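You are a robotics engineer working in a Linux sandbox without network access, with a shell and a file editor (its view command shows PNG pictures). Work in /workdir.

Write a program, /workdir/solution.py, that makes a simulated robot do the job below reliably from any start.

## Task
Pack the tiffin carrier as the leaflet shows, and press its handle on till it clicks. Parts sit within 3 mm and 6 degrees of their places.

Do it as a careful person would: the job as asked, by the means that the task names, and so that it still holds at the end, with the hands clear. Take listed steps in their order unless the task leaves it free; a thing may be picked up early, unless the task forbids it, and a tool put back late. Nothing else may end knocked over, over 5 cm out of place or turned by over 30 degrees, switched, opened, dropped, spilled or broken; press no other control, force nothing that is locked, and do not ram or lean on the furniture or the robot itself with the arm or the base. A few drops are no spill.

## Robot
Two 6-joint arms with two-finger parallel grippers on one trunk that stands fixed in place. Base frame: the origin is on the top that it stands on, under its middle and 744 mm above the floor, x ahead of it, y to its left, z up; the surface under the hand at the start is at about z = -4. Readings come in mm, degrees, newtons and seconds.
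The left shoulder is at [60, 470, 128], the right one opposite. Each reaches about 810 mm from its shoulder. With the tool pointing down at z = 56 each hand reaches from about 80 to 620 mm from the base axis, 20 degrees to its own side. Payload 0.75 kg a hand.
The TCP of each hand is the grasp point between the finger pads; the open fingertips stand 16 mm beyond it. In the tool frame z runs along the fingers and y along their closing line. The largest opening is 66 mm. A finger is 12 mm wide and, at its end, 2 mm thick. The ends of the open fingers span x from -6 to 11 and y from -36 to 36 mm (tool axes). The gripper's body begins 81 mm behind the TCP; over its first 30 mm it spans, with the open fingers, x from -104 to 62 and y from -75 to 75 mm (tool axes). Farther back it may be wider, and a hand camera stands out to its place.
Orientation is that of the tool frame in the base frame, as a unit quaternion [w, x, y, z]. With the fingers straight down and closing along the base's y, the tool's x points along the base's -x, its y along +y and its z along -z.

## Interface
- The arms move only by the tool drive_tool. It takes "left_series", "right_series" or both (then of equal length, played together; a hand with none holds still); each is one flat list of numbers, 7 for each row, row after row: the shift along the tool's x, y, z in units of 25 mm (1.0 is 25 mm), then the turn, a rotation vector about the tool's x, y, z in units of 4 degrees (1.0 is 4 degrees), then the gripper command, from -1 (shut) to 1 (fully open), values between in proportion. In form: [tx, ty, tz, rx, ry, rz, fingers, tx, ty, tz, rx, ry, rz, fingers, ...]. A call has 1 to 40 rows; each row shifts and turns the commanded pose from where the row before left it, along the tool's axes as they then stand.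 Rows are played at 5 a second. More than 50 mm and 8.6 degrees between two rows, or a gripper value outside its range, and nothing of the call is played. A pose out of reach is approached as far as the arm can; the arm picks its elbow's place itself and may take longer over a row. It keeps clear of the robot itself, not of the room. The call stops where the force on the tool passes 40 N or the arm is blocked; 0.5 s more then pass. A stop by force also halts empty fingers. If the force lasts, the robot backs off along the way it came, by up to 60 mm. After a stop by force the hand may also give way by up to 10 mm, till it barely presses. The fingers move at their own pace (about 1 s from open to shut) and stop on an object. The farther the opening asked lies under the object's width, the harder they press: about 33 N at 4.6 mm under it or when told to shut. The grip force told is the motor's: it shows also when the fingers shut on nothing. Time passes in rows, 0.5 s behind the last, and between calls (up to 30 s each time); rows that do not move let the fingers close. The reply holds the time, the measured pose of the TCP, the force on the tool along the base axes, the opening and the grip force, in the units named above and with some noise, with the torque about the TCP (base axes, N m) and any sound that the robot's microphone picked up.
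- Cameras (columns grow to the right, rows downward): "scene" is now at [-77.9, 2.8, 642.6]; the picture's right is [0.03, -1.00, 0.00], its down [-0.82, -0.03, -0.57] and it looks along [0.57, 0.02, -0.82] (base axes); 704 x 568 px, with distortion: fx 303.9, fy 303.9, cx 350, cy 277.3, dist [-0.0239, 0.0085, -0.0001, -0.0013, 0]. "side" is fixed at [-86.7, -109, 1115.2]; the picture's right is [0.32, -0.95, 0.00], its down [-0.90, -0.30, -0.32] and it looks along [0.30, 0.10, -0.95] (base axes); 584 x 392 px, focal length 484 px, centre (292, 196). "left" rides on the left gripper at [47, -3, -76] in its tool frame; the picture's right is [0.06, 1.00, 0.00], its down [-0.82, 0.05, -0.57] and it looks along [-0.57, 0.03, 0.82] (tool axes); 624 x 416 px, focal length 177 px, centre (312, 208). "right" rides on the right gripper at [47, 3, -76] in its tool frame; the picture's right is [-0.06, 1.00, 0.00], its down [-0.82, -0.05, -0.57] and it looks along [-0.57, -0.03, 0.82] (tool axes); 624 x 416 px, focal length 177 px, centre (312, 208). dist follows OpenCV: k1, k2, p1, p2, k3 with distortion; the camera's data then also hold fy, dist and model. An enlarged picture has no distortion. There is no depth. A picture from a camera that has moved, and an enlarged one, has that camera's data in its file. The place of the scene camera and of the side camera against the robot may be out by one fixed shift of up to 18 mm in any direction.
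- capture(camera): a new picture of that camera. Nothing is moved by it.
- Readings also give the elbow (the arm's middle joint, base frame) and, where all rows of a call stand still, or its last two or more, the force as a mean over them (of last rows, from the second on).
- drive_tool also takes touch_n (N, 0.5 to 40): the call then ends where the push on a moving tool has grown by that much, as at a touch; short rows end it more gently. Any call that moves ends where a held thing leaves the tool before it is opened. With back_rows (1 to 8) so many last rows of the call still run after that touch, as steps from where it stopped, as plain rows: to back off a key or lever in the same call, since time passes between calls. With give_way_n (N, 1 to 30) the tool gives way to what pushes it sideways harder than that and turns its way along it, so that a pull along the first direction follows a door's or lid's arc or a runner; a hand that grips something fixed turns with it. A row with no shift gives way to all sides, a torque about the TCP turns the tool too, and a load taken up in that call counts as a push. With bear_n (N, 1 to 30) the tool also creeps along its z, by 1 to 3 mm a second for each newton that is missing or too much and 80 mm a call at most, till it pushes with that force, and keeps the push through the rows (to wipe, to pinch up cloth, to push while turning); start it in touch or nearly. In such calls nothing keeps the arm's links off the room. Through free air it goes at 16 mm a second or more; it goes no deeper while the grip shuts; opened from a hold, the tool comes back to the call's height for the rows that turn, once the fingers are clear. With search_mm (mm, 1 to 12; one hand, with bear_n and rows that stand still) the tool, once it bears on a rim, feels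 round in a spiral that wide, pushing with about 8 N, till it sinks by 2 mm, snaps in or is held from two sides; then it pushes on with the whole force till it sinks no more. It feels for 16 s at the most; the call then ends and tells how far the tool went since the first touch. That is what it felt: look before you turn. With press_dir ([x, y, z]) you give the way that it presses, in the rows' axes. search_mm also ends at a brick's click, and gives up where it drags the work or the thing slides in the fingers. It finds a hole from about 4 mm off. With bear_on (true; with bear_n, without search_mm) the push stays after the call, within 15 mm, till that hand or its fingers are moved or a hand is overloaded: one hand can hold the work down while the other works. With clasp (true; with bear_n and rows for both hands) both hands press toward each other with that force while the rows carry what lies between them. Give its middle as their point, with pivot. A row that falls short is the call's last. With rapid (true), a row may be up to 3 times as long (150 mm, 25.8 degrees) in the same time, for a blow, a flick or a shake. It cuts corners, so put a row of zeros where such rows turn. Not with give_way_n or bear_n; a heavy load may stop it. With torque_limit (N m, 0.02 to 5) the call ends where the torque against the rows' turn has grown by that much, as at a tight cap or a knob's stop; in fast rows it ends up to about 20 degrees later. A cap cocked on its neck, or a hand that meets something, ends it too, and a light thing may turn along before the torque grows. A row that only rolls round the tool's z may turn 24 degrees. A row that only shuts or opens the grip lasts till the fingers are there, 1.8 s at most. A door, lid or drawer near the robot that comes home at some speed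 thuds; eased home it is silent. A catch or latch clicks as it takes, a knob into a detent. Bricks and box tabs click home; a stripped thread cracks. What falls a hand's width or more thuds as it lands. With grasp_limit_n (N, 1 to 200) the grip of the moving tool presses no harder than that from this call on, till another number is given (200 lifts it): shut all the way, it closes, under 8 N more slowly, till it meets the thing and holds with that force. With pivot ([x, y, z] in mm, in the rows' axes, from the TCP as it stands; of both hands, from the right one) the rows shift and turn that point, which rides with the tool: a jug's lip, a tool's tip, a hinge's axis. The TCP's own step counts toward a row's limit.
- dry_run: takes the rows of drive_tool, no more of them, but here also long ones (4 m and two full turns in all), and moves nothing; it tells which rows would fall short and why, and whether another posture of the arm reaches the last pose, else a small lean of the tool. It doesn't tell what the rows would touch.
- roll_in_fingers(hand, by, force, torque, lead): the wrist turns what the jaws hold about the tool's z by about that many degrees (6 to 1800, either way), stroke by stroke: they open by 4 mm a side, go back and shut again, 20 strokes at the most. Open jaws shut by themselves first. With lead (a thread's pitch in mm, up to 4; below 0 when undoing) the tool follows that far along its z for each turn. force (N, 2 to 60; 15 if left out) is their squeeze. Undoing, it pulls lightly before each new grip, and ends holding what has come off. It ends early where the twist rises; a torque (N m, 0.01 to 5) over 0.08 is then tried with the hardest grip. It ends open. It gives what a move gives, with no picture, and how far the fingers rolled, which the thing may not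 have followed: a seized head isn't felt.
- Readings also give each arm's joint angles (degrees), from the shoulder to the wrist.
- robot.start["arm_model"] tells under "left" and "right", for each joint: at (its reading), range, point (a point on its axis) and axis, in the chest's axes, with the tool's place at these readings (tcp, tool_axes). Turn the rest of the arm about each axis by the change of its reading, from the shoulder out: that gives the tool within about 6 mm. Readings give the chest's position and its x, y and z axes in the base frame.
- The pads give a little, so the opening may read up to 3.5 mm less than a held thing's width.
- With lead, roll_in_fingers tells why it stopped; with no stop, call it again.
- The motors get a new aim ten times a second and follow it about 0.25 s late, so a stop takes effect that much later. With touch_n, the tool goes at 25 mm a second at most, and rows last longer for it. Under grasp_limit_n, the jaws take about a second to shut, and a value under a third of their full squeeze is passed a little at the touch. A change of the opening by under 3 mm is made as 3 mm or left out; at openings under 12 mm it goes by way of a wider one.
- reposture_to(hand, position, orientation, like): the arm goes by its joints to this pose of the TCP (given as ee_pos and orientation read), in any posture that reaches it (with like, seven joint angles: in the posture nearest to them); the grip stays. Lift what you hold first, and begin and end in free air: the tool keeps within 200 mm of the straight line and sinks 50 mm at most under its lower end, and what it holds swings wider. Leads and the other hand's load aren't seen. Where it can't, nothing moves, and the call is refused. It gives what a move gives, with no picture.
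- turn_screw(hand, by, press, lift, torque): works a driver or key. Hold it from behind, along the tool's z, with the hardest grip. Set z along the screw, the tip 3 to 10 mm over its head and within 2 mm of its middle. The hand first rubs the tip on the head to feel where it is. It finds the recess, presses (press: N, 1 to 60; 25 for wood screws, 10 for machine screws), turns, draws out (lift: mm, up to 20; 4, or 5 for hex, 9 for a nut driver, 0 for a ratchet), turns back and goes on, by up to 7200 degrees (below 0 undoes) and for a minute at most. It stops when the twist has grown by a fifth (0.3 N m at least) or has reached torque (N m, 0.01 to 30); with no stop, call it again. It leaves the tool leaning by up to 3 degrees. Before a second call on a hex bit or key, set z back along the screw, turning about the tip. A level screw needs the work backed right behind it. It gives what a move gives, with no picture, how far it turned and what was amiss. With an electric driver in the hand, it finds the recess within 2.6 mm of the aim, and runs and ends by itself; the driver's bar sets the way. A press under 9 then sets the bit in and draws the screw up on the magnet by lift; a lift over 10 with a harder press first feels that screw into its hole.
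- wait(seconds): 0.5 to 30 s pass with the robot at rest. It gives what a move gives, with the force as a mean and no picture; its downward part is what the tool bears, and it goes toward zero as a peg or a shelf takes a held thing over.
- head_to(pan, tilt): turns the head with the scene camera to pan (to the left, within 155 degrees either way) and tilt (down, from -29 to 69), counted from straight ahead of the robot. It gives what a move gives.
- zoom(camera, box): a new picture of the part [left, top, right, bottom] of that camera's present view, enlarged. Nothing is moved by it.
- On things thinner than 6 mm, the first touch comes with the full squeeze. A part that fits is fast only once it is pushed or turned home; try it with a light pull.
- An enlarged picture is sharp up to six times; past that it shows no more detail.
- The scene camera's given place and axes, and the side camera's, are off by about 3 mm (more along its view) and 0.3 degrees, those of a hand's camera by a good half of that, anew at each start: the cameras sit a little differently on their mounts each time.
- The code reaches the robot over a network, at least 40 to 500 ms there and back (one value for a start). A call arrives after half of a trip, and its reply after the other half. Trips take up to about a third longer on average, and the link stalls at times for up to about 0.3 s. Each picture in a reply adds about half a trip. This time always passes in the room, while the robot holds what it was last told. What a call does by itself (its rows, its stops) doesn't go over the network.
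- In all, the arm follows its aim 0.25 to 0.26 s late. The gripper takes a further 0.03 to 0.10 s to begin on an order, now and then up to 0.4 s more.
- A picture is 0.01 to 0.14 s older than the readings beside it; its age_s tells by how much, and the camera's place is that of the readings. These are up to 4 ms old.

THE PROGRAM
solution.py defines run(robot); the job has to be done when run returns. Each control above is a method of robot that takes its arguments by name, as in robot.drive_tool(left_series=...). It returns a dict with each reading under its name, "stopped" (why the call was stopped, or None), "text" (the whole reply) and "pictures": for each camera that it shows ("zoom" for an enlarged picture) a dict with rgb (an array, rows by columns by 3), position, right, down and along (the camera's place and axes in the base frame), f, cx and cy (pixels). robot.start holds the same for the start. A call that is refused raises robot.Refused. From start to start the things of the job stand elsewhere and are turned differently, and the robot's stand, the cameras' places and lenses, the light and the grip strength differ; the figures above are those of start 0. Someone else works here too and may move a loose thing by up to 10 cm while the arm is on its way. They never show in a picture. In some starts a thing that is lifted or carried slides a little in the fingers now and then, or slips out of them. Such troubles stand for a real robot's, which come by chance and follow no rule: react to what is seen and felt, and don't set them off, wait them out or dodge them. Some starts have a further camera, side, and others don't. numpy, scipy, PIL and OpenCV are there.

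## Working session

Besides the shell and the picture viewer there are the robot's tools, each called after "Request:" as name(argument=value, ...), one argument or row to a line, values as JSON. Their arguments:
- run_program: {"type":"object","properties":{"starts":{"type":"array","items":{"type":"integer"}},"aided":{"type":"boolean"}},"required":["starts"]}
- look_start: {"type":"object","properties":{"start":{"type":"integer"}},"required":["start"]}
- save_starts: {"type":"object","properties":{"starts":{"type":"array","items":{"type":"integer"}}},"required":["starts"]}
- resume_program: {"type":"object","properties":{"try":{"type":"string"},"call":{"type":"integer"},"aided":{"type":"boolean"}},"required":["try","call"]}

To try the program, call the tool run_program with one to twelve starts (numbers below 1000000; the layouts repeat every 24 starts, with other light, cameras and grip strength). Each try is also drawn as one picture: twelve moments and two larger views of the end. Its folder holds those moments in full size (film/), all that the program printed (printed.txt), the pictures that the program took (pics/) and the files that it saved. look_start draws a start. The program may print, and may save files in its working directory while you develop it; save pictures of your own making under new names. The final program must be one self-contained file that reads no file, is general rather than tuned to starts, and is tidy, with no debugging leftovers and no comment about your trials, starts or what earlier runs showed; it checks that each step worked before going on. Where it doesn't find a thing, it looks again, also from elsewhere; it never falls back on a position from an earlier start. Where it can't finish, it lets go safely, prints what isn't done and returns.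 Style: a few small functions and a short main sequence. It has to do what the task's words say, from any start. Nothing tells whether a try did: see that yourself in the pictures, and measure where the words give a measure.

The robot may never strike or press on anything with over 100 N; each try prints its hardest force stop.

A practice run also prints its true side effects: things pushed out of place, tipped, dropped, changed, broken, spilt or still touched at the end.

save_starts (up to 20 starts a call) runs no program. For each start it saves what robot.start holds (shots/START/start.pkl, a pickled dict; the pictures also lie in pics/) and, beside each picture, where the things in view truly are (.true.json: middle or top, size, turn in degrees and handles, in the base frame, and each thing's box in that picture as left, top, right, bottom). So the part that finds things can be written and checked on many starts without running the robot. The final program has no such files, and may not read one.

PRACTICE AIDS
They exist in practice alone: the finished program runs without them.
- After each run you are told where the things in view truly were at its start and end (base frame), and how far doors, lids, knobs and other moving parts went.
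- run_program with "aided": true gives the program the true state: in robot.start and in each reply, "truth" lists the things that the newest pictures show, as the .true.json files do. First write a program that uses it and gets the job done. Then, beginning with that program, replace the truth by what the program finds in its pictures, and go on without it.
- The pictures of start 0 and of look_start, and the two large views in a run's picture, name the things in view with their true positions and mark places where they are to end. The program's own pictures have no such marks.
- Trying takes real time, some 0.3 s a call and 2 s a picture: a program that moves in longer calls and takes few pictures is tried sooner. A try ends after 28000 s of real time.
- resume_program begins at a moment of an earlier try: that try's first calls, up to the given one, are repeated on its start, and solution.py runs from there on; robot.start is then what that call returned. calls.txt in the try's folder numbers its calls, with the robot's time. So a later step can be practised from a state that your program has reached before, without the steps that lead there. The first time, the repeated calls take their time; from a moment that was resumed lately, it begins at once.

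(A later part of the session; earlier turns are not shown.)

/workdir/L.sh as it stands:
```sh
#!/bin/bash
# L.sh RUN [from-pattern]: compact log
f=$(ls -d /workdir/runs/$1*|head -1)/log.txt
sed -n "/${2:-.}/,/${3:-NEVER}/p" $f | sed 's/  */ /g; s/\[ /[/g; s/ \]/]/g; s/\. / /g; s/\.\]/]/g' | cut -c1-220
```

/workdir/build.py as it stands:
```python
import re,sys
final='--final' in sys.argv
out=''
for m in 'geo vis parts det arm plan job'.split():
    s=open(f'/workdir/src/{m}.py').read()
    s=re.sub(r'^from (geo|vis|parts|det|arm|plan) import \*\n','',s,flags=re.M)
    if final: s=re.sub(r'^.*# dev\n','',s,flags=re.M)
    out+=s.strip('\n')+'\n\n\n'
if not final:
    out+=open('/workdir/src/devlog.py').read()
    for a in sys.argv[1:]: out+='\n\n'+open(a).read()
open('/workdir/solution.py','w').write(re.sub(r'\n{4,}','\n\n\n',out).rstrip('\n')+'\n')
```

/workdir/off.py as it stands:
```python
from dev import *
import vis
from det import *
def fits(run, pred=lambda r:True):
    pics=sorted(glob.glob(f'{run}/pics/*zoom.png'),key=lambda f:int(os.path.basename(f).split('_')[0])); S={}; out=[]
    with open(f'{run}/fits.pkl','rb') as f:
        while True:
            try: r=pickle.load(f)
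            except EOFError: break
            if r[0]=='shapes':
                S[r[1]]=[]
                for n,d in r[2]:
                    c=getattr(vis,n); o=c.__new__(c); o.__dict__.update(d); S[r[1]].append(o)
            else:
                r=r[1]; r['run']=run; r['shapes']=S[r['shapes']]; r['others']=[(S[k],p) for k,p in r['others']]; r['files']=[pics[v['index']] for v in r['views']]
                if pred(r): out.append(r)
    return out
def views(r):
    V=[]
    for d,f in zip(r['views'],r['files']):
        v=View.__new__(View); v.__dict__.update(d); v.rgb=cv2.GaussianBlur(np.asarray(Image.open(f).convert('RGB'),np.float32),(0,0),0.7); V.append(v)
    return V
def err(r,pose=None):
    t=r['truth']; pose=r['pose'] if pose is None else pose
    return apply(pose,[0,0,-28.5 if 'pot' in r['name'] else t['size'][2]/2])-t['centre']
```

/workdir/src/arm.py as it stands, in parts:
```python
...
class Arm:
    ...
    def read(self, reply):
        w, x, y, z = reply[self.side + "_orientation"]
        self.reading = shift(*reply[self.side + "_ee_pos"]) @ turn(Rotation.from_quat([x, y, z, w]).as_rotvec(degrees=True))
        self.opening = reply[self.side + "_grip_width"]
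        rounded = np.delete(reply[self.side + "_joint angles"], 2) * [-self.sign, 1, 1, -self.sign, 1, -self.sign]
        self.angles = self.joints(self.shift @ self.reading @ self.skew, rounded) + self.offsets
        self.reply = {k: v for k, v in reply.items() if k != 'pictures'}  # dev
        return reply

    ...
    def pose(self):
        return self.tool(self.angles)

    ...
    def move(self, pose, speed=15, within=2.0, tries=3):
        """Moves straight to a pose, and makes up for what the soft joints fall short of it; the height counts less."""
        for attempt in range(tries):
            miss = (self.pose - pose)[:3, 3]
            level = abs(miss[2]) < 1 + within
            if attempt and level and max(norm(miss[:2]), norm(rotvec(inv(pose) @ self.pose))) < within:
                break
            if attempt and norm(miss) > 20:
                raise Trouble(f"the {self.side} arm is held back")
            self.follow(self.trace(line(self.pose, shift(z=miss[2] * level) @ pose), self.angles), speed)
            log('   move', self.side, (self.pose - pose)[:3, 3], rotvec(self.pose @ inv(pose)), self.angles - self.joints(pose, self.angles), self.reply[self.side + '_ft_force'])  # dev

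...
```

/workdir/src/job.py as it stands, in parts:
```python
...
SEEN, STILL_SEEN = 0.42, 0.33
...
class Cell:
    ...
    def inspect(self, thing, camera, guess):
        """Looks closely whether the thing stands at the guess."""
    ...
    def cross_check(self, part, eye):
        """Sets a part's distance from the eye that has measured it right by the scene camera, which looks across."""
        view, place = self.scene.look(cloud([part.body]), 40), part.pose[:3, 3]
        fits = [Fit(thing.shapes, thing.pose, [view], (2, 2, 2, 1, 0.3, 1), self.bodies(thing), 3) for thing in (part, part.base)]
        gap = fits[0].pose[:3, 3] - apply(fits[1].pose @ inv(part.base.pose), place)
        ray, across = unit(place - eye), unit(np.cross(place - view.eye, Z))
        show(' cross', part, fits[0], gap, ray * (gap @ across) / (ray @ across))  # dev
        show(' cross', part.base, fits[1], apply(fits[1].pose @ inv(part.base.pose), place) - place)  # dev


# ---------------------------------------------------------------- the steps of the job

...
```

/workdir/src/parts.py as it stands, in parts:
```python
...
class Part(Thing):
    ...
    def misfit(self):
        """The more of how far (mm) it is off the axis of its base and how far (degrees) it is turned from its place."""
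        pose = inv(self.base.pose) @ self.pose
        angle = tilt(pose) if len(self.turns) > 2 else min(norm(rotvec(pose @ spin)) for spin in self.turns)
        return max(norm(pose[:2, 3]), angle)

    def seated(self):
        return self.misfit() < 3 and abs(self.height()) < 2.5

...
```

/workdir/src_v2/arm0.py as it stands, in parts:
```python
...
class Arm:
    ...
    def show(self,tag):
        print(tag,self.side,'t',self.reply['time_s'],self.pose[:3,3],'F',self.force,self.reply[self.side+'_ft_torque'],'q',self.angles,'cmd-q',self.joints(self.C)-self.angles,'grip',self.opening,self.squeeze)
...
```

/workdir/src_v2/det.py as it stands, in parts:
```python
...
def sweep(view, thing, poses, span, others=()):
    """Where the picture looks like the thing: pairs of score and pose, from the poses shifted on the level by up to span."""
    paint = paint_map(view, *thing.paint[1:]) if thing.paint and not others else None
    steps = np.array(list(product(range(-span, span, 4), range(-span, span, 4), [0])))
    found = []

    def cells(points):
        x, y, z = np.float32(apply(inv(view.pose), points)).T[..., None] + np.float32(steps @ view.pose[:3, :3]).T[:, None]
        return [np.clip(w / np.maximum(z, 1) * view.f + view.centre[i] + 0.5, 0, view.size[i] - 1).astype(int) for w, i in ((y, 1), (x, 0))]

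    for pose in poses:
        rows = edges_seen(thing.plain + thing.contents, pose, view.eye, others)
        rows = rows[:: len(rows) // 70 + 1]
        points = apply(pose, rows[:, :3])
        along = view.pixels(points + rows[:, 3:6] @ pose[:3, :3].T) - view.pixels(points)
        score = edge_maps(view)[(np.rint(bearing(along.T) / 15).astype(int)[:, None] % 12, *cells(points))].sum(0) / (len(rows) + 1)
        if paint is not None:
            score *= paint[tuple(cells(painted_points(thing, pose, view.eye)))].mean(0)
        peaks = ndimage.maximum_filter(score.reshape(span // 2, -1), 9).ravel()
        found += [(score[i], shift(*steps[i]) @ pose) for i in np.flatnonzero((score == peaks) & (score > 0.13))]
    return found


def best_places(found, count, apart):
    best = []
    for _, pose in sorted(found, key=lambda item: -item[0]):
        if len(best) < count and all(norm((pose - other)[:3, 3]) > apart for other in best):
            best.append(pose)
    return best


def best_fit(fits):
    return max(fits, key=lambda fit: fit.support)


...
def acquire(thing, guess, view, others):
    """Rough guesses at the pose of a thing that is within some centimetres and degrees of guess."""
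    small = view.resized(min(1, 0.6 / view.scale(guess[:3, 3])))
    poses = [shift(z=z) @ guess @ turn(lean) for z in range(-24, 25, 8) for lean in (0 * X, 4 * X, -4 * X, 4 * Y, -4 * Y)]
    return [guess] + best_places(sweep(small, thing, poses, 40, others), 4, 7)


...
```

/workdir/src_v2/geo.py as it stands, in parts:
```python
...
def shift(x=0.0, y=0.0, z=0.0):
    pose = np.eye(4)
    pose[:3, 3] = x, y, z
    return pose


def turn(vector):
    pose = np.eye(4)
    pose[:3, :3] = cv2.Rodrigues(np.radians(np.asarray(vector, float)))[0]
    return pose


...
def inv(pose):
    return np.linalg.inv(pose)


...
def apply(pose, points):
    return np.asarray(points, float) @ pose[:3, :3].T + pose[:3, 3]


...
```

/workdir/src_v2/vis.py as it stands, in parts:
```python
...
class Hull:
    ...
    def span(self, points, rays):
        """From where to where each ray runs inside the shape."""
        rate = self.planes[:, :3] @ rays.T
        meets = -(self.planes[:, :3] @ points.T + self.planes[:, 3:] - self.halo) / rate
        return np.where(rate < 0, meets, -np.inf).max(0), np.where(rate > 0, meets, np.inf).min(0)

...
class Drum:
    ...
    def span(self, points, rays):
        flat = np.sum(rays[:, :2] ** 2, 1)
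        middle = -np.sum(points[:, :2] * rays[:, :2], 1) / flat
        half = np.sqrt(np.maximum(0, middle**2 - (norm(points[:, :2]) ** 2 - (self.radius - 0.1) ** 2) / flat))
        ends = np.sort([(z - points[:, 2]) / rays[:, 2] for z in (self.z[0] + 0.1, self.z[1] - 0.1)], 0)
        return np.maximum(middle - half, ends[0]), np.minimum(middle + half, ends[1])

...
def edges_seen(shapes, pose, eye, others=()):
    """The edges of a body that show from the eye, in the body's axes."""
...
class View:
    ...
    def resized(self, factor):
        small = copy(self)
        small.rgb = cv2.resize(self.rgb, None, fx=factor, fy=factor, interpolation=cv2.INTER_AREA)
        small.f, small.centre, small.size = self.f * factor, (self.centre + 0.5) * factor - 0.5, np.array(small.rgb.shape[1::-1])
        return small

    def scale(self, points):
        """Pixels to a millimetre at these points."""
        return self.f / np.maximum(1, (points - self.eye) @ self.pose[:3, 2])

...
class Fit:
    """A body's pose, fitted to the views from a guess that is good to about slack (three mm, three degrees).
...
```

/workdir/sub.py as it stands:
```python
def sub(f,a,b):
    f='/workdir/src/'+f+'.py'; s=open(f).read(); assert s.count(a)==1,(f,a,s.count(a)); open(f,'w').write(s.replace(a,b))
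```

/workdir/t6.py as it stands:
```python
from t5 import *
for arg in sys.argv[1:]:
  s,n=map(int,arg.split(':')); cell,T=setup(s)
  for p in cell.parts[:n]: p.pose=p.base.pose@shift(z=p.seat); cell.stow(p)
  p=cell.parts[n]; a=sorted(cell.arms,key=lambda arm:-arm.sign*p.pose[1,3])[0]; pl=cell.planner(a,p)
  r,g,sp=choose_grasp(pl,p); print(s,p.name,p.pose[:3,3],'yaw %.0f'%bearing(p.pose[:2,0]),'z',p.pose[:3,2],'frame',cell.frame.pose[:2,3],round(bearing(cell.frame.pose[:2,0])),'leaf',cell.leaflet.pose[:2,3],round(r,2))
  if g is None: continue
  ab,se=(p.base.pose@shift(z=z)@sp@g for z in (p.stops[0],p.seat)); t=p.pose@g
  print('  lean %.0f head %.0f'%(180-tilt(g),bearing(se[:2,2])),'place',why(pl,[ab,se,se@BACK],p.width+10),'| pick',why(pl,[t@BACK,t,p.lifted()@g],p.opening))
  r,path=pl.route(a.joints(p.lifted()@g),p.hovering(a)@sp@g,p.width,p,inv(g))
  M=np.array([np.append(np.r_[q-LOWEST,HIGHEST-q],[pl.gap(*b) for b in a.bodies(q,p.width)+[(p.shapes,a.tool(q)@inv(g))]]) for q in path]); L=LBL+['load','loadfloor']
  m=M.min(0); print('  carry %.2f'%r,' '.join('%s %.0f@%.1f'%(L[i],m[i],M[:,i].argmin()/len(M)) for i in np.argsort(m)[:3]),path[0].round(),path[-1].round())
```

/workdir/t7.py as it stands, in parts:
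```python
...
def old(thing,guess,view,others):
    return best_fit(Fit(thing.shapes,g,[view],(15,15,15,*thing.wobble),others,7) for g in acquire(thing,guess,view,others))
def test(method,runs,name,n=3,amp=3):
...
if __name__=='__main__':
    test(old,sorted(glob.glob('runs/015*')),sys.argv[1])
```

```bash
cd /workdir && export OMP_NUM_THREADS=1 && cat > t8.py <<'EOF'
from t7 import *
def F(thing,g,view,others,reach=7): return Fit(thing.shapes,g,[view],(15,15,15,*thing.wobble),others,reach)
def climb(thing,guess,view,others):
    fit=old(thing,guess,view,others)
    for _ in range(3):
        b=best_fit(F(thing,fit.pose@turn((x,y,0)),view,others) for x in (-3,0,3) for y in (-3,0,3))
        if b.support<fit.support+0.01: break
        fit=b
    return fit
def grid(thing,guess,view,others):
    small = view.resized(min(1, 0.6 / view.scale(guess[:3, 3])))
    poses = [shift(z=z) @ guess @ turn((x,y,0)) for z in range(-24, 25, 12) for x,y in product((-5,-2.5,0,2.5,5),repeat=2)]
    found=sorted(sweep(small, thing, poses, 48, others),key=lambda i:-i[0])
    return best_fit(F(thing,g,view,others) for g in [guess]+[p for _,p in found[:8]])
def grid2(thing,guess,view,others):
    small = view.resized(min(1, 0.5 / view.scale(guess[:3, 3])))
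    poses = [shift(z=z) @ guess @ turn(lean) for z in (-16,0,16) for lean in product((-3,0,3),repeat=3)]
    found=sorted(sweep(small, thing, poses, 48, others),key=lambda i:-i[0])
    return best_fit(F(thing,g,view,others) for g in [guess]+[p for _,p in found[:8]])
import det,inspect
src=inspect.getsource(det.sweep).replace('thing.plain + thing.contents','thing.shapes if others else thing.plain + thing.contents')
if 'all' in sys.argv: exec(src)
for m in sys.argv[2:]:
    if m!='all': print(m); test(globals()[m],sorted(glob.glob('runs/015*')),sys.argv[1])
EOF
(python3 t8.py frame climb grid > a.txt 2>&1 & python3 t8.py frame grid grid2 all > b.txt 2>&1; wait); cat a.txt b.txt
```

```text
climb
runs/015_start2 77 best 0.61 [(3.6, 0.41)]
runs/015_start8 42 best 0.70 [(2.3, 0.45)]
frame bad 2 of 63 1.6s each
grid
runs/015_start2 17 best 0.62 [(1.6, 0.54)]
runs/015_start2 77 best 0.61 [(5.2, 0.55), (5.3, 0.55), (6.0, 0.52)]
runs/015_start2 135 best 0.60 [(5.4, 0.52), (4.3, 0.36), (2.4, 0.52)]
runs/015_start2 143 best 0.62 [(5.2, 0.54)]
runs/015_start2 163 best 0.62 [(4.9, 0.5), (4.9, 0.5), (5.0, 0.5)]
runs/015_start3 10 best 0.74 [(4.8, 0.57)]
runs/015_start8 10 best 0.74 [(5.0, 0.61)]
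runs/015_start8 11 best 0.72 [(2.4, 0.63)]
runs/015_start8 42 best 0.70 [(5.2, 0.54)]
frame bad 15 of 63 1.5s each
grid
frame bad 0 of 63 2.2s each
grid2
runs/015_start2 143 best 0.62 [(1.0, 0.61)]
runs/015_start3 10 best 0.74 [(1.3, 0.64)]
frame bad 2 of 63 1.6s each
```

```bash
cd /workdir && export OMP_NUM_THREADS=1 && python3 - <<'EOF'
from sub import sub
sub('det','''    """Where the picture looks like the thing: pairs of score and pose, from the poses shifted on the level by up to span."""
''','''    """Where the picture looks like the thing: pairs of score and pose, from the poses shifted on the level by up to span.

    Given the other bodies, it goes by all that they leave in view of the thing; else by its plain shapes and its paint.
    """
''')
sub('det','rows = edges_seen(thing.plain + thing.contents, pose, view.eye, others)','rows = edges_seen(thing.shapes if others else thing.plain + thing.contents, pose, view.eye, others)')
sub('det','''    poses = [shift(z=z) @ guess @ turn(lean) for z in range(-24, 25, 8) for lean in (0 * X, 4 * X, -4 * X, 4 * Y, -4 * Y)]
    return [guess] + best_places(sweep(small, thing, poses, 40, others), 4, 7)''','''    leans = np.linspace(-5, 5, 5) if thing.wobble[0] > 1 else [0]
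    poses = [shift(z=z) @ guess @ turn((x, y, 0)) for x, y, z in product(leans, leans, range(-24, 25, 12))]
    return [guess] + best_places(sweep(small, thing, poses, 48, others), 8)''')
sub('det','def best_places(found, count, apart):','def best_places(found, count, apart=0):')
sub('det','[:3, 3]) > apart for','[:3, 3]) >= apart for')
sub('job','''        show(' cross', part.base, fits[1], apply(fits[1].pose @ inv(part.base.pose), place) - place)  # dev
''','''        show(' cross', part.base, fits[1], apply(fits[1].pose @ inv(part.base.pose), place) - place)  # dev
        if min(fit.support for fit in fits) > SEEN:
            part.pose = shift(*ray * (gap @ across) / (ray @ across)) @ part.pose
''')
sub('parts','self.misfit() < 3 and','self.misfit() < 4 and')
sub('arm','''        self.opening = reply[self.side + "_grip_width"]
''','''        self.opening, self.bears = reply[self.side + "_grip_width"], reply[self.side + "_ft_force"][2] > 13
''')
sub('arm','''            level = abs(miss[2]) < 1 + within
''','''            level = abs(miss[2]) < 1 + within or self.bears and miss[2] > 0
''')
EOF
python3 build.py; python3 -c "import solution"
```

```text
(no output)
```

Request:
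run_program(
  starts=[27,28,29,37,46,47],
  aided=true,
)

```text
start 27: the program ran to its end; ended at 1161 s after 591 calls; force stops 0; side effects: none; picture: runs/016_start27/film.png
truly, at the start (base frame, mm): tiffin frame middle [380.0, -71.0, 121.0], turned -83.0 degrees; yellow tiffin pot middle [292.0, -484.0, 29.0], turned 177.0 degrees; green tiffin pot middle [450.0, 180.0, 29.0], turned -109.0 degrees; blue tiffin pot middle [433.0, -374.0, 29.0], turned 99.0 degrees; pink tiffin pot middle [337.0, 358.0, 29.0], turned -109.0 degrees; chilli sauce cup middle [493.0, 312.0, 18.0], turned 168.0 degrees; tiffin lid middle [203.0, -255.0, 19.0], turned 46.0 degrees; carrying handle middle [297.0, 213.0, 29.0], turned -19.0 degrees; tiffin parts board middle [391.0, 270.0, -4.0], turned -109.0 degrees; tiffin leaflet middle [618.0, -61.0, 124.0], turned -93.0 degrees; tiffin parts board middle [323.0, -367.0, -4.0], turned -83.0 degrees
truly, at the end (base frame, mm): tiffin frame middle [390.0, -78.0, 121.0], turned -91.0 degrees; yellow tiffin pot middle [391.0, -79.0, 24.0], turned -91.0 degrees; green tiffin pot middle [391.0, -79.0, 74.0], turned -92.0 degrees; blue tiffin pot middle [392.0, -79.0, 124.0], turned 89.0 degrees; pink tiffin pot middle [392.0, -80.0, 174.0], turned -91.0 degrees; chilli sauce cup middle [392.0, -79.0, 175.0], turned 110.0 degrees; tiffin lid middle [392.0, -80.0, 214.0], turned -105.0 degrees; carrying handle middle [390.0, -78.0, 263.0], turned -91.0 degrees; tiffin parts board middle [323.0, -367.0, -4.0], turned -83.0 degrees; tiffin parts board middle [391.0, 270.0, -4.0], turned -109.0 degrees
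Setback: the pink pot is not where it was
Setback: the lid does not go down
Setback: the lid does not go down
The tiffin carrier is packed, and its handle has clicked.

start 28: the program ran to its end; ended at 735 s after 380 calls; force stops 0; side effects: none; picture: runs/016_start28/film.png
truly, at the start (base frame, mm): tiffin frame middle [368.0, -76.0, 121.0], turned -96.0 degrees; yellow tiffin pot middle [278.0, -471.0, 29.0], turned 35.0 degrees; green tiffin pot middle [395.0, 139.0, 29.0], turned -95.0 degrees; blue tiffin pot middle [417.0, -280.0, 29.0], turned -75.0 degrees; pink tiffin pot middle [273.0, 331.0, 29.0], turned -24.0 degrees; chilli sauce cup middle [402.0, 324.0, 17.0], turned -170.0 degrees; tiffin lid middle [171.0, -279.0, 18.0], turned -16.0 degrees; carrying handle middle [139.0, 22.0, 1.0], turned 89.0 degrees; tiffin parts board middle [316.0, 211.0, -5.0], turned -95.0 degrees; tiffin leaflet middle [598.0, -84.0, 123.0], turned -88.0 degrees; tiffin parts board middle [350.0, -359.0, -5.0], turned -75.0 degrees
truly, at the end (base frame, mm): tiffin frame middle [368.0, -76.0, 121.0], turned -96.0 degrees; yellow tiffin pot middle [369.0, -75.0, 24.0], turned -96.0 degrees; green tiffin pot middle [370.0, -76.0, 74.0], turned -96.0 degrees; blue tiffin pot middle [369.0, -75.0, 124.0], turned -96.0 degrees; pink tiffin pot middle [369.0, -75.0, 174.0], turned -96.0 degrees; chilli sauce cup middle [368.0, -76.0, 174.0], turned 139.0 degrees; tiffin lid middle [368.0, -75.0, 213.0], turned 119.0 degrees; carrying handle middle [368.0, -76.0, 262.0], turned 84.0 degrees; tiffin parts board middle [350.0, -359.0, -5.0], turned -75.0 degrees; tiffin parts board middle [316.0, 211.0, -5.0], turned -95.0 degrees
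The tiffin carrier is packed, and its handle has clicked.

start 29: the program ran to its end; ended at 666 s after 377 calls; force stops 0; side effects: none; picture: runs/016_start29/film.png
truly, at the start (base frame, mm): tiffin frame middle [371.0, -80.0, 122.0], turned -91.0 degrees; yellow tiffin pot middle [248.0, -477.0, 30.0], turned -65.0 degrees; green tiffin pot middle [451.0, 145.0, 30.0], turned -104.0 degrees; blue tiffin pot middle [410.0, -371.0, 30.0], turned 140.0 degrees; pink tiffin pot middle [535.0, 317.0, 30.0], turned -89.0 degrees; chilli sauce cup middle [490.0, 2.0, 8.0], turned -87.0 degrees; tiffin lid middle [200.0, -252.0, 19.0], turned 13.0 degrees; carrying handle middle [296.0, 163.0, 30.0], turned -14.0 degrees; tiffin parts board middle [384.0, 228.0, -4.0], turned -104.0 degrees; tiffin leaflet middle [621.0, -85.0, 124.0], turned -91.0 degrees; tiffin parts board middle [351.0, -348.0, -4.0], turned -80.0 degrees
truly, at the end (base frame, mm): tiffin frame middle [372.0, -79.0, 122.0], turned -91.0 degrees; yellow tiffin pot middle [373.0, -78.0, 24.0], turned 88.0 degrees; green tiffin pot middle [373.0, -78.0, 74.0], turned -91.0 degrees; blue tiffin pot middle [374.0, -78.0, 124.0], turned 89.0 degrees; pink tiffin pot middle [373.0, -78.0, 174.0], turned -91.0 degrees; chilli sauce cup middle [373.0, -78.0, 175.0], turned -88.0 degrees; tiffin lid middle [373.0, -79.0, 214.0], turned -139.0 degrees; carrying handle middle [372.0, -79.0, 263.0], turned -91.0 degrees; tiffin parts board middle [351.0, -348.0, -4.0], turned -80.0 degrees; tiffin parts board middle [384.0, 228.0, -4.0], turned -104.0 degrees
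The tiffin carrier is packed, and its handle has clicked.

start 37: the program ran to its end; ended at 831 s after 431 calls; force stops 0; side effects: none; picture: runs/016_start37/film.png
truly, at the start (base frame, mm): tiffin frame middle [402.0, -83.0, 123.0], turned -93.0 degrees; yellow tiffin pot middle [260.0, -521.0, 31.0], turned 133.0 degrees; green tiffin pot middle [419.0, 140.0, 31.0], turned -103.0 degrees; blue tiffin pot middle [445.0, -352.0, 31.0], turned 7.0 degrees; pink tiffin pot middle [265.0, 334.0, 31.0], turned 102.0 degrees; chilli sauce cup middle [446.0, 282.0, 19.0], turned 32.0 degrees; tiffin lid middle [125.0, -294.0, 16.0], turned -91.0 degrees; carrying handle middle [264.0, 156.0, 31.0], turned -13.0 degrees; tiffin parts board middle [351.0, 223.0, -3.0], turned -103.0 degrees; tiffin parts board middle [341.0, -370.0, -3.0], turned -76.0 degrees; tiffin leaflet middle [614.0, -53.0, 125.0], turned -90.0 degrees
truly, at the end (base frame, mm): tiffin frame middle [403.0, -84.0, 123.0], turned -94.0 degrees; yellow tiffin pot middle [405.0, -84.0, 26.0], turned -94.0 degrees; green tiffin pot middle [404.0, -85.0, 76.0], turned -94.0 degrees; blue tiffin pot middle [403.0, -84.0, 126.0], turned 86.0 degrees; pink tiffin pot middle [295.0, 341.0, 31.0], turned 89.0 degrees; chilli sauce cup middle [296.0, 341.0, 31.0], turned 149.0 degrees; tiffin lid middle [124.0, -294.0, 16.0], turned -91.0 degrees; carrying handle middle [264.0, 156.0, 31.0], turned -13.0 degrees; tiffin parts board middle [341.0, -370.0, -3.0], turned -76.0 degrees; tiffin parts board middle [351.0, 223.0, -3.0], turned -103.0 degrees
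Setback: the green pot has turned too far in the fingers
Setback: the pink pot has turned too far in the fingers
Setback: the pink pot has turned too far in the fingers
Setback: the pink pot has turned too far in the fingers
Setback: the pink pot has turned too far in the fingers
Setback: the pink pot has turned too far in the fingers
Not done: still to be packed are the pink pot, lid, handle.

start 46: the program ran to its end; ended at 654 s after 394 calls; force stops 0; side effects: none; picture: runs/016_start46/film.png
truly, at the start (base frame, mm): tiffin frame middle [406.0, 17.0, 130.0], turned -100.0 degrees; yellow tiffin pot middle [338.0, -335.0, 38.0], turned 152.0 degrees; green tiffin pot middle [435.0, 218.0, 38.0], turned -113.0 degrees; blue tiffin pot middle [394.0, -159.0, 38.0], turned -89.0 degrees; pink tiffin pot middle [282.0, 433.0, 38.0], turned -49.0 degrees; chilli sauce cup middle [503.0, 389.0, 26.0], turned -18.0 degrees; tiffin lid middle [144.0, -113.0, 27.0], turned 179.0 degrees; carrying handle middle [183.0, 251.0, 16.0], turned 79.0 degrees; tiffin parts board middle [310.0, -221.0, 4.0], turned -89.0 degrees; tiffin parts board middle [382.0, 310.0, 4.0], turned -113.0 degrees
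truly, at the end (base frame, mm): tiffin frame middle [407.0, 17.0, 130.0], turned -100.0 degrees; yellow tiffin pot middle [407.0, 17.0, 33.0], turned 80.0 degrees; green tiffin pot middle [407.0, 16.0, 83.0], turned -101.0 degrees; blue tiffin pot middle [407.0, 18.0, 133.0], turned -100.0 degrees; pink tiffin pot middle [408.0, 19.0, 183.0], turned -100.0 degrees; chilli sauce cup middle [408.0, 17.0, 183.0], turned 32.0 degrees; tiffin lid middle [407.0, 18.0, 222.0], turned 19.0 degrees; carrying handle middle [407.0, 17.0, 271.0], turned 80.0 degrees; tiffin parts board middle [389.0, 312.0, 4.0], turned -112.0 degrees; tiffin parts board middle [310.0, -221.0, 4.0], turned -89.0 degrees
The tiffin carrier is packed, and its handle has clicked.

start 47: the program ran to its end; ended at 795 s after 486 calls; force stops 0; side effects: none; picture: runs/016_start47/film.png
truly, at the start (base frame, mm): tiffin frame middle [372.0, -48.0, 123.0], turned -90.0 degrees; yellow tiffin pot middle [341.0, -440.0, 31.0], turned 12.0 degrees; green tiffin pot middle [420.0, 171.0, 31.0], turned -100.0 degrees; blue tiffin pot middle [401.0, -267.0, 31.0], turned -73.0 degrees; pink tiffin pot middle [176.0, 330.0, 27.0], turned -84.0 degrees; chilli sauce cup middle [491.0, 269.0, 19.0], turned -32.0 degrees; tiffin lid middle [221.0, -289.0, 20.0], turned -163.0 degrees; carrying handle middle [264.0, 179.0, 31.0], turned -10.0 degrees; tiffin parts board middle [348.0, 251.0, -3.0], turned -100.0 degrees; tiffin parts board middle [338.0, -350.0, -3.0], turned -73.0 degrees; tiffin leaflet middle [620.0, -12.0, 125.0], turned -90.0 degrees
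truly, at the end (base frame, mm): tiffin frame middle [368.0, -49.0, 123.0], turned -91.0 degrees; yellow tiffin pot middle [369.0, -49.0, 25.0], turned 88.0 degrees; green tiffin pot middle [369.0, -48.0, 75.0], turned -90.0 degrees; blue tiffin pot middle [369.0, -49.0, 125.0], turned -91.0 degrees; pink tiffin pot middle [368.0, -49.0, 175.0], turned 89.0 degrees; chilli sauce cup middle [369.0, -50.0, 176.0], turned 32.0 degrees; tiffin lid middle [368.0, -51.0, 215.0], turned 54.0 degrees; carrying handle middle [368.0, -49.0, 264.0], turned -91.0 degrees; tiffin parts board middle [338.0, -350.0, -3.0], turned -73.0 degrees; tiffin parts board middle [348.0, 251.0, -3.0], turned -100.0 degrees
Setback: the green pot has turned too far in the fingers
Setback: the blue pot is not where it was
Setback: the right arm was stopped: stopped in row 9 (right hand): the held thing left the tool; the commanded pose is now the measured one
Setback: the pink pot has turned too far in the fingers
The tiffin carrier is packed, and its handle has clicked.
```

```bash
cd /workdir && cat > M.sh <<'EOF'
#!/bin/bash
# M.sh RUN from to : very compact
/workdir/L.sh "$@" | grep -v "^ *mend\|^ *hold\|^ *wide" | sed 's/| true//; s/ \(left\|right\) / /; s/\([0-9]\.[0-9]\)[0-9]\([] ,]\)/\1\2/g' | sed 's/^\( move [^]]*\] [^]]*\]\) [^]]*\]/\1/' | cut -c1-170
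EOF
chmod +x M.sh; ./L.sh 016_start37 | grep -n "=====\|TROUBLE\|inhand\|^travel.*risk" | grep -B3 "TROUBLE\|=====.*green\|=====.*pink" | cut -c1-170 | head -50; ./L.sh 016_start37 | grep "mend left" | tail -3
```

```text
111: inhand [40.41 36.87 -0.4] [0 -1 -0.15] [-0.19 -0.01 -0.22]
116:travel left [330 470 300] risk 0.13 [-52.22 6.7 60.17 -8.78 78.17 15.12] [0.2 -16.45 94.81 0.15 101.6 0.17]
117:travel right [330 -470 300] risk 0.13 [62.3 9.11 116.35 -57.78 18.7 77.61] [3.5 -15.4 93.71 0.27 101.62 3.58]
121:===== green pot left 0.83 lean 54.0 [-35.8 39.76 -1] up True
--
125:travel left [344.33 153.83 104.18] risk 0.14 [1.39 -16.17 95.42 -1.1 101.08 1.16] [-40.64 -0.68 136.35 -116 18.25 129.32]
139:travel left [349.48 -108.71 350.83] risk 0.18 [-43.62 2.04 120.93 -72.32 15.6 83.06] [-67.07 31.05 37.4 13.65 59.19 -15.98]
145: inhand [-36.62 39.67 0.44] [4 -4.14 1.44] [-4.56 -5.64 -6.38]
146:TROUBLE the green pot has turned too far in the fingers
150:travel left [371.7 103.27 149.76] risk 0.51 [-66.79 40.67 16.87 10.1 76.46 -13.48] [-46.54 1.79 116.83 -26.26 16.47 30.09]
154:travel left [330 470 300] risk 0.14 [-43.7 -2.73 130.71 -61.47 11.42 67.91] [1.19 -15.9 93.75 -0.46 102.36 1.1]
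155:travel right [330 -470 300] risk 0.13 [35.14 -18.92 87.7 14.77 77.43 -24.81] [2.42 -15.04 93.46 0.28 101.58 2.53]
158:===== green pot left 0.87 lean 54.0 [-35.8 39.76 -1] up True
--
379: inhand [0.64 -1.14 35.03] [0.13 -0.19 -0.14] [-0.03 0.04 0]
385: inhand [0.37 -0.76 34.51] [0.08 0.47 0.52] [-0 0.02 -0]
390:travel left [330 470 300] risk 0.14 [-34.13 -16.97 129.12 -0.15 67.06 -76.69] [0.63 -16.13 93.56 0.19 102.21 0.57]
394:===== pink pot left 1.68 lean 54.0 [-35.8 39.76 -1] up False
--
398:travel left [341.5 334.3 103.01] risk 0.54 [1.39 -16.52 93.82 -0.46 101.9 1.2] [-28.88 29.92 87.46 6.13 115.7 6.85]
411:travel left [349.69 -110.34 348.57] risk 0.56 [-27.01 17.54 99.61 7.43 116 7.81] [-66.77 31.78 36.16 13.38 60.6 163.73]
417: inhand [-38.73 39.62 -1.93] [3.31 -3.05 2.85] [-1.72 -3.19 -7.28]
418:TROUBLE the pink pot has turned too far in the fingers
422:travel left [294.79 369.94 145.69] risk 0.7 [-67.23 35.87 27.5 11.5 68.27 164.4] [-24.55 14.76 101.28 4.09 113.27 2.84]
426:travel left [330 470 300] risk 0.32 [-24.54 27.37 89.49 3.36 111.18 3.45] [1.42 -16.16 94.08 0.12 101.15 1.12]
427:travel right [330 -470 300] risk 0.14 [34.15 -19.15 87.82 15.64 78.1 -25.45] [2.28 -15.08 92.93 0.1 102.26 2.07]
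430:===== pink pot left 1.57 lean 54.0 [-35.8 39.76 -1] up False
--
434:travel left [349.14 333.61 102.98] risk 0.53 [1.8 -15.47 93.95 -0.46 101.37 1.53] [-28.45 30.96 85.83 7.7 115.51 8.47]
448:travel left [349.72 -110.14 349.06] risk 0.57 [-27.2 18.27 98.13 8.66 116.19 9.98] [-66.85 31.94 35.72 13.57 60.98 163.92]
454: inhand [-37.56 38.45 -3.2] [2.25 -4.23 3.91] [-1.21 -2.71 -7.23]
455:TROUBLE the pink pot has turned too far in the fingers
459:travel left [302.45 369.05 144.37] risk 0.56 [-67.11 35.79 28.03 11.76 67.37 164.38] [-24.71 16.3 99.49 5.02 113.94 4.42]
463:travel left [330 470 300] risk 0.34 [-25.22 28.82 87.72 4.09 111.69 5.05] [1.45 -16.17 94.07 0.04 101.23 1.25]
464:travel right [330 -470 300] risk 0.14 [32.98 -18.68 87.77 16.27 78.4 -26.83] [2.33 -14.79 92.79 0.15 102.19 2.09]
467:===== pink pot left 1.53 lean 54.0 [-35.8 39.76 -1] up False
--
471:travel left [355.89 329.67 103.52] risk 0.55 [1.82 -15.87 94.4 -0.51 101.21 1.37] [-30.03 31.85 84.13 10.45 115.9 11.74]
485:travel left [349.31 -109.61 350.36] risk 0.53 [-28.31 19.1 96.49 12.03 116.32 13.07] [-66.84 31.48 36.43 13.61 60.58 163.84]
491: inhand [-38.41 39.13 -2.69] [2.92 -2.68 3.39] [-1.23 -0.96 -6.9]
492:TROUBLE the pink pot has turned too far in the fingers
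496:travel left [312.91 369.77 145.39] risk 0.68 [-67.51 32.98 34.02 13.69 63.08 163.83] [-25.54 18.31 97.02 8.03 115.35 9.3]
500:travel left [330 470 300] risk 0.4 [-26.41 31.29 84.49 6.69 113.45 10.05] [1.55 -16.07 94.07 0.01 101.29 1.35]
501:travel right [330 -470 300] risk 0.13 [33.01 -18.35 87.56 16.07 78.37 -26.53] [2.13 -15.12 93.19 0.08 101.91 2]
504:===== pink pot left 1.51 lean 54.0 [-35.8 39.76 -1] up False
--
508:travel left [363 327.05 103.59] risk 0.57 [1.54 -15.52 93.73 0.06 101.86 1.26] [-30.88 32.94 82.37 12.61 116.3 14.23]
521:travel left [349.1 -108.41 350.65] risk 0.53 [-29.32 20.63 94.78 14.78 116.5 16.04] [-66.7 29.9 39.67 13.5 58.13 163.34]
527: inhand [-38.14 39.12 -2.09] [2.7 -1.91 2.89] [-2.09 -1.88 -6.85]
528:TROUBLE the pink pot has turned too far in the fingers
 mend left [0.89 0.25 -0.47 -2.91 0.64 2.13] [0.3 -7.49 5.3] [0.29 -0.01 0.37]
 mend left [0.9 0.23 -0.44 -2.93 0.65 2.16] [0.61 -7.5 5.61] [0.25 -0.02 0.33]
 mend left [0.91 0.22 -0.43 -2.94 0.65 2.18] [0.26 -7.7 5.43] [0.26 0.02 0.32]
```

```bash
cd /workdir && ./M.sh 016_start27 "===== lid" "TROUBLE" | head -70; grep " frame sup" runs/016_start27/log.txt | sed 's/ .*true/ /; s/err.*//' | uniq -f1 | tr '\n' ';'
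```

```text
===== lid 0.2 lean 30.0 [1.8 -1.0 38.7] up True
travel [305.0 74.7 376.7] risk 0.1 [2.3 -16.9 94.7 -2.0 102.9 1.9] [-59.0 0.6 67.5 -0.2 75.0 0.5]
#128 sight frame sup 0.5 [(505, 0.6)] [3.8 2.9 -1.1] [0.5 0.1 0.5]  [381 -70 121] -84.0 0 err [12.5 -6 2.8] 0.4
travel [248.8 -277.8 100.0] risk 0.1 [0.4 -17.7 95.8 0.6 101.7 -0.0] [29.2 -2.1 124.9 26.4 75.6 -132.0]
#129 sight lid sup 0.7 [(197, 0.8)] [5.4 -1.4 -2.6] [0.0 -0.8 -0.0]  [203 -255 19] 46.0 0 err [9.3 -3.5 1.6] -46.0
 move [0.6 -0.0 0.1] [0 -0.2 0.0] [2.9, 0.7, 4.2]
#130 sight lid sup 0.7 [(181, 0.77)] [0.3 0.4 0.0] [0.0 -0.0 -0.0]  [203 -255 19] 46.0 0 err [13.5 -4.8 -0.4] -46.0
 move [-0.3 -0.0 0.3] [0 0.2 -0.1] [2.8, 0.6, 4.9]
 move [-1.6 -1.8 -3.5] [-0.5 0.4 0.3] [-1.2, 0.3, -8.4]
#131 sight frame sup 0.5 [(505, 0.59)] [-0.2 0.3 0.1] [-0.0 -0.0 0.0]  [381 -70 121] -84.0 0 err [13.5 -4.2 0.9] -0.3
travel [379.7 -86.5 332.7] risk 0.0 [36.6 -8.4 126.4 27.3 77.4 -123.6] [62.0 18.4 49.9 -24.5 94.0 50.3]
#132 track lid sup 0.6 [(144, 0.68)]  [363 -84 313] -98.0 1 err [13 -1.3 1.4] -46.4
#133 base frame sup 0.5 [(57, 0.69), (456, 0.57)] [0.4 -0.0 -0.9] [0.1 0.0 0.1]  [381 -70 121] -84.0 0 err [14 -4.4 0.2] -0.2
 misfit [11.2 -20.6 305.5] [-0.6 -0.9 -0.2]
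 inhand [-2.7 3.6 36.8] [-6.5 1.3 2.2] [-0.3 0.5 -0.0]
 move [-1.3 1.3 -0.6] [-0.1 -0.0 -0.0] [-0.8, 1.0, 4.1]
 move [1.0 1.8 -5.0] [-0.0 0.3 -0.0] [5.8, 12.3, 5.2]
 move [0.7 -0.5 -0.9] [-0.1 0.1 0.1] [-1.7, -2.0, -7.4]
#134 track lid sup 0.5 [(150, 0.67)]  [383 -72 283] -98.0 0 err [13.1 -1.3 0.7] -46.0
#135 base frame sup 0.5 [(41, 0.64), (402, 0.57)] [-0.0 0.1 0.0] [-0.0 0 0.1]  [381 -70 121] -84.0 0 err [14 -4.2 0.2] -0.0
 misfit [1.0 0.7 274.9] [-0.1 -0.1 -0]
 inhand [-2.5 3.5 36.8] [0.2 -0.0 -0.0] [0.0 0.0 -0]
 move [1.0 -0.4 0.5] [0.1 -0.1 -0.4] [9.5, 14.5, 5.3]
 move [0.7 -0.0 0.5] [-0.0 -0.2 -0.2] [5.0, 9.1, 1.3]
#136 track lid sup 0.6 [(118, 0.73)]  [382 -71 230] -98.0 0 err [13.3 -2 1.1] -46.3
#137 base frame sup 0.5 [(109, 0.74), (398, 0.56)] [0.2 -0.1 -0.7] [0.0 0.1 0.2]  [381 -70 121] -84.0 0 err [14.5 -4.6 -0.5] 0.3
 misfit [-0.5 -0.4 223.1] [0.2 -0.2 -0.5]
 inhand [-3 4.0 37] [-0.6 0.0 -0.1] [-0.1 0.0 -0]
 push [-1.2 0.4 5.6] [0.5 -0.1 0.4] [-0.0 0.5 0.2 -0.2 -0.0 0.4] [4.8, 13.9, 7.7] 24.6
#138 track lid sup 0.4 [(108, 0.49)]  [382 -71 215] -97.0 1 err [11.9 0.1 1.1] -46.3
#139 base frame sup 0.6 [(115, 0.75), (397, 0.58)] [0.2 -0.1 -0.7] [0.1 0.0 0.0]  [381 -70 121] -84.0 0 err [15 -5 -1.3] 0.3
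 misfit [-3.4 -1.9 208.8] [0.6 -0.9 0.4]
 inhand [-2.0 6.7 36.4] [-0.5 1.9 0.4] [-1.2 -0.4 0]
 push [-2.2 1.9 5.7] [0.4 -0.4 0.6] [-0.4 1 0.4 -0.2 0.1 0.8] [4.0, 11.3, 8.1] 24.6
#140 track lid sup 0.5 [(107, 0.58)]  [382 -73 214] -97.0 0 err [12.4 0.6 1.7] -46.0
#141 base frame sup 0.6 [(116, 0.74), (398, 0.58)] [0.1 -0.1 -0.6] [0.1 0.0 0.0]  [381 -70 121] -84.0 0 err [15.3 -5.5 -2] 0.4
 misfit [-2.2 -2.1 209.1] [0.0 -1.7 0.5]
 inhand [-1.5 7.0 35.5] [0.1 -0.7 0.8] [-2.1 0.2 -0.0]
 push [-1.7 1.4 7.2] [0.7 -0.3 0.6] [-0.5 1.6 0.7 -0.4 0.2 1.2] [2.8, 14.4, 14.1] 24.9
#142 track lid sup 0.5 [(111, 0.59)]  [383 -74 214] -97.0 1 err [11.5 1.3 2.3] -46.0
#143 base frame sup 0.6 [(115, 0.73), (398, 0.57)] [0.1 -0.2 -0.2] [0.0 0.0 0.1]  [381 -70 121] -83.0 0 err [15.6 -5.8 -2.2] -0.5
 misfit [-2.4 -2.2 209.9] [0.4 -1.3 0.5]
 inhand [-1.2 8.4 34.8] [-0.5 -0 0.4] [-2.0 -0.1 -0]
 move [-2.5 2.5 -1.9] [-0.0 0.5 0.5] [-0.3, 0.6, -8.7]
 move [-1.3 1.4 0.1] [0.2 0.1 -0.2] [1.7, 10.0, -1.0]
 move [-0.8 0.9 1.5] [0.1 -0.2 -0.0] [1.9, 9.0, -2.0]
#144 track lid sup 0.6 [(131, 0.72)]  [385 -75 227] -97.0 4 err [12.7 -2.4 0.9] -46.6
#145 base frame sup 0.5 [(111, 0.69), (398, 0.56)] [-0.0 -0.3 0.2] [0.1 0.0 0.1]  [381 -71 122] -83.0 0 err [15.5 -5.6 -3] -0.3
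 misfit [-0.1 0.4 221.4] [0.3 3.4 -0.2]
 inhand [-2.7 4.1 37] [1.1 -2.0 -1.9] [3.5 0.3 -0.0]
 move [1.0 -2.2 3.6] [0.8 -0.3 0.0] [-7.6, -8.5, -6.5]
 move [1.0 -0.3 1.3] [-0.5 -0.3 0.1] [-7.5, -10.2, -6.1]
 move [0.6 -0.4 0.4] [-0.3 0.0 0.1] [0.4, 2.5, -0.9]
#146 track lid sup 0.6 [(121, 0.7)]  [385 -74 228] -97.0 2 err [13.1 -2.8 1.2] -46.2
#147 base frame sup 0.5 [(108, 0.72), (399, 0.55)] [0.5 -0.4 -0.4] [-0.1 0.0 -0.3]  [382 -71 121] -84.0 0 err [15.1 -5.7 -2.4] 0.3
 misfit [0.2 0.1 223.1] [-0.0 1.2 0.4]
 inhand [-2.6 3.7 36.8] [0.2 0.5 0.2] [1.3 0.1 -0.0]
 push [0.3 -0.5 6.4] [0.3 -0.5 0.1] [-0.0 0.4 0.3 0.2 -0.1 0.2] [-0.5, 7.6, 15.7] 24.5
#148 track lid sup 0.5 [(109, 0.61)]  [385 -74 214] -98.0 0 err [11.4 -0.2 1.3] -45.5
#149 base frame sup 0.6 [(115, 0.73), (398, 0.57)] [0.2 -0.2 -0.2] [0.0 0.0 -0.0]  [382 -71 121] -84.0 0 err [15.4 -5.9 -2.7] 0.3
 misfit [-1.9 -1.1 209.4] [0.9 -1.6 0.2]
 inhand [-2.5 7.4 35.8] [-1.6 1.8 0.7] [-1.8 -0.5 -0.0]
 push [-1.9 2.1 7.2] [0.6 -0.7 0.4] [-0.4 1 0.6 0.5 -0.0 0.3] [4.0, 14.0, 13.9] 24.8
#150 track lid sup 0.5 [(112, 0.6)]  [385 -74 214] -98.0 0 err [11.4 -0.2 1.5] -45.3
#151 base frame sup 0.6 [(115, 0.72), (398, 0.57)] [0.0 0.0 0.0] [0.0 -0 -0.0]  [382 -71 121] -84.0 0 err [15.5 -6 -2.7] 0.2
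 misfit [-2.1 -1.2 209.7] [0.9 -1.5 0.5]
 inhand [-2.1 7.9 35.1] [0.1 -0.5 0.4] [-2.0 -0.3 -0.0]
 push [-1.4 0.5 8.6] [0.8 -0.9 0.6] [-0.6 2.0 0.4 0.7 0.4 0.5] [3.2, 13.6, 18.3] 25.1
#152 track lid sup 0.5 [(117, 0.57)]  [385 -76 215] -97.0 1 err [11.5 0.5 1.8] -46.1
#153 base frame sup 0.5 [(115, 0.71), (399, 0.56)] [-0.0 -0.0 0.6] [0.3 0.1 0.1]  [382 -72 122] -84.0 0 err [15.6 -5.8 -3] 0.4
#1  [380. -71. 121.] -83.0 0 ;#27  [380. -71. 121.] -84.0 0 ;#29  [380. -71. 121.] -83.0 0 ;#31  [381. -70. 121.] -84.0 0 ;#143  [381. -70. 121.] -83.0 0 ;#145  [381. -71. 122.] -83.0 0 ;#147  [382. -71. 121.] -84.0 0 ;#153  [382. -72. 122.] -84.0 0 ;#155  [385. -74. 122.] -86.0 0 ;#157  [390. -77. 121.] -91.0 0 ;#167  [390. -78. 122.] -91.0 0 ;#169  [390. -77. 121.] -91.0 0 ;#201  [390. -78. 121.] -91.0 0 ;#211  [391. -78. 121.] -91.0 0 ;
```

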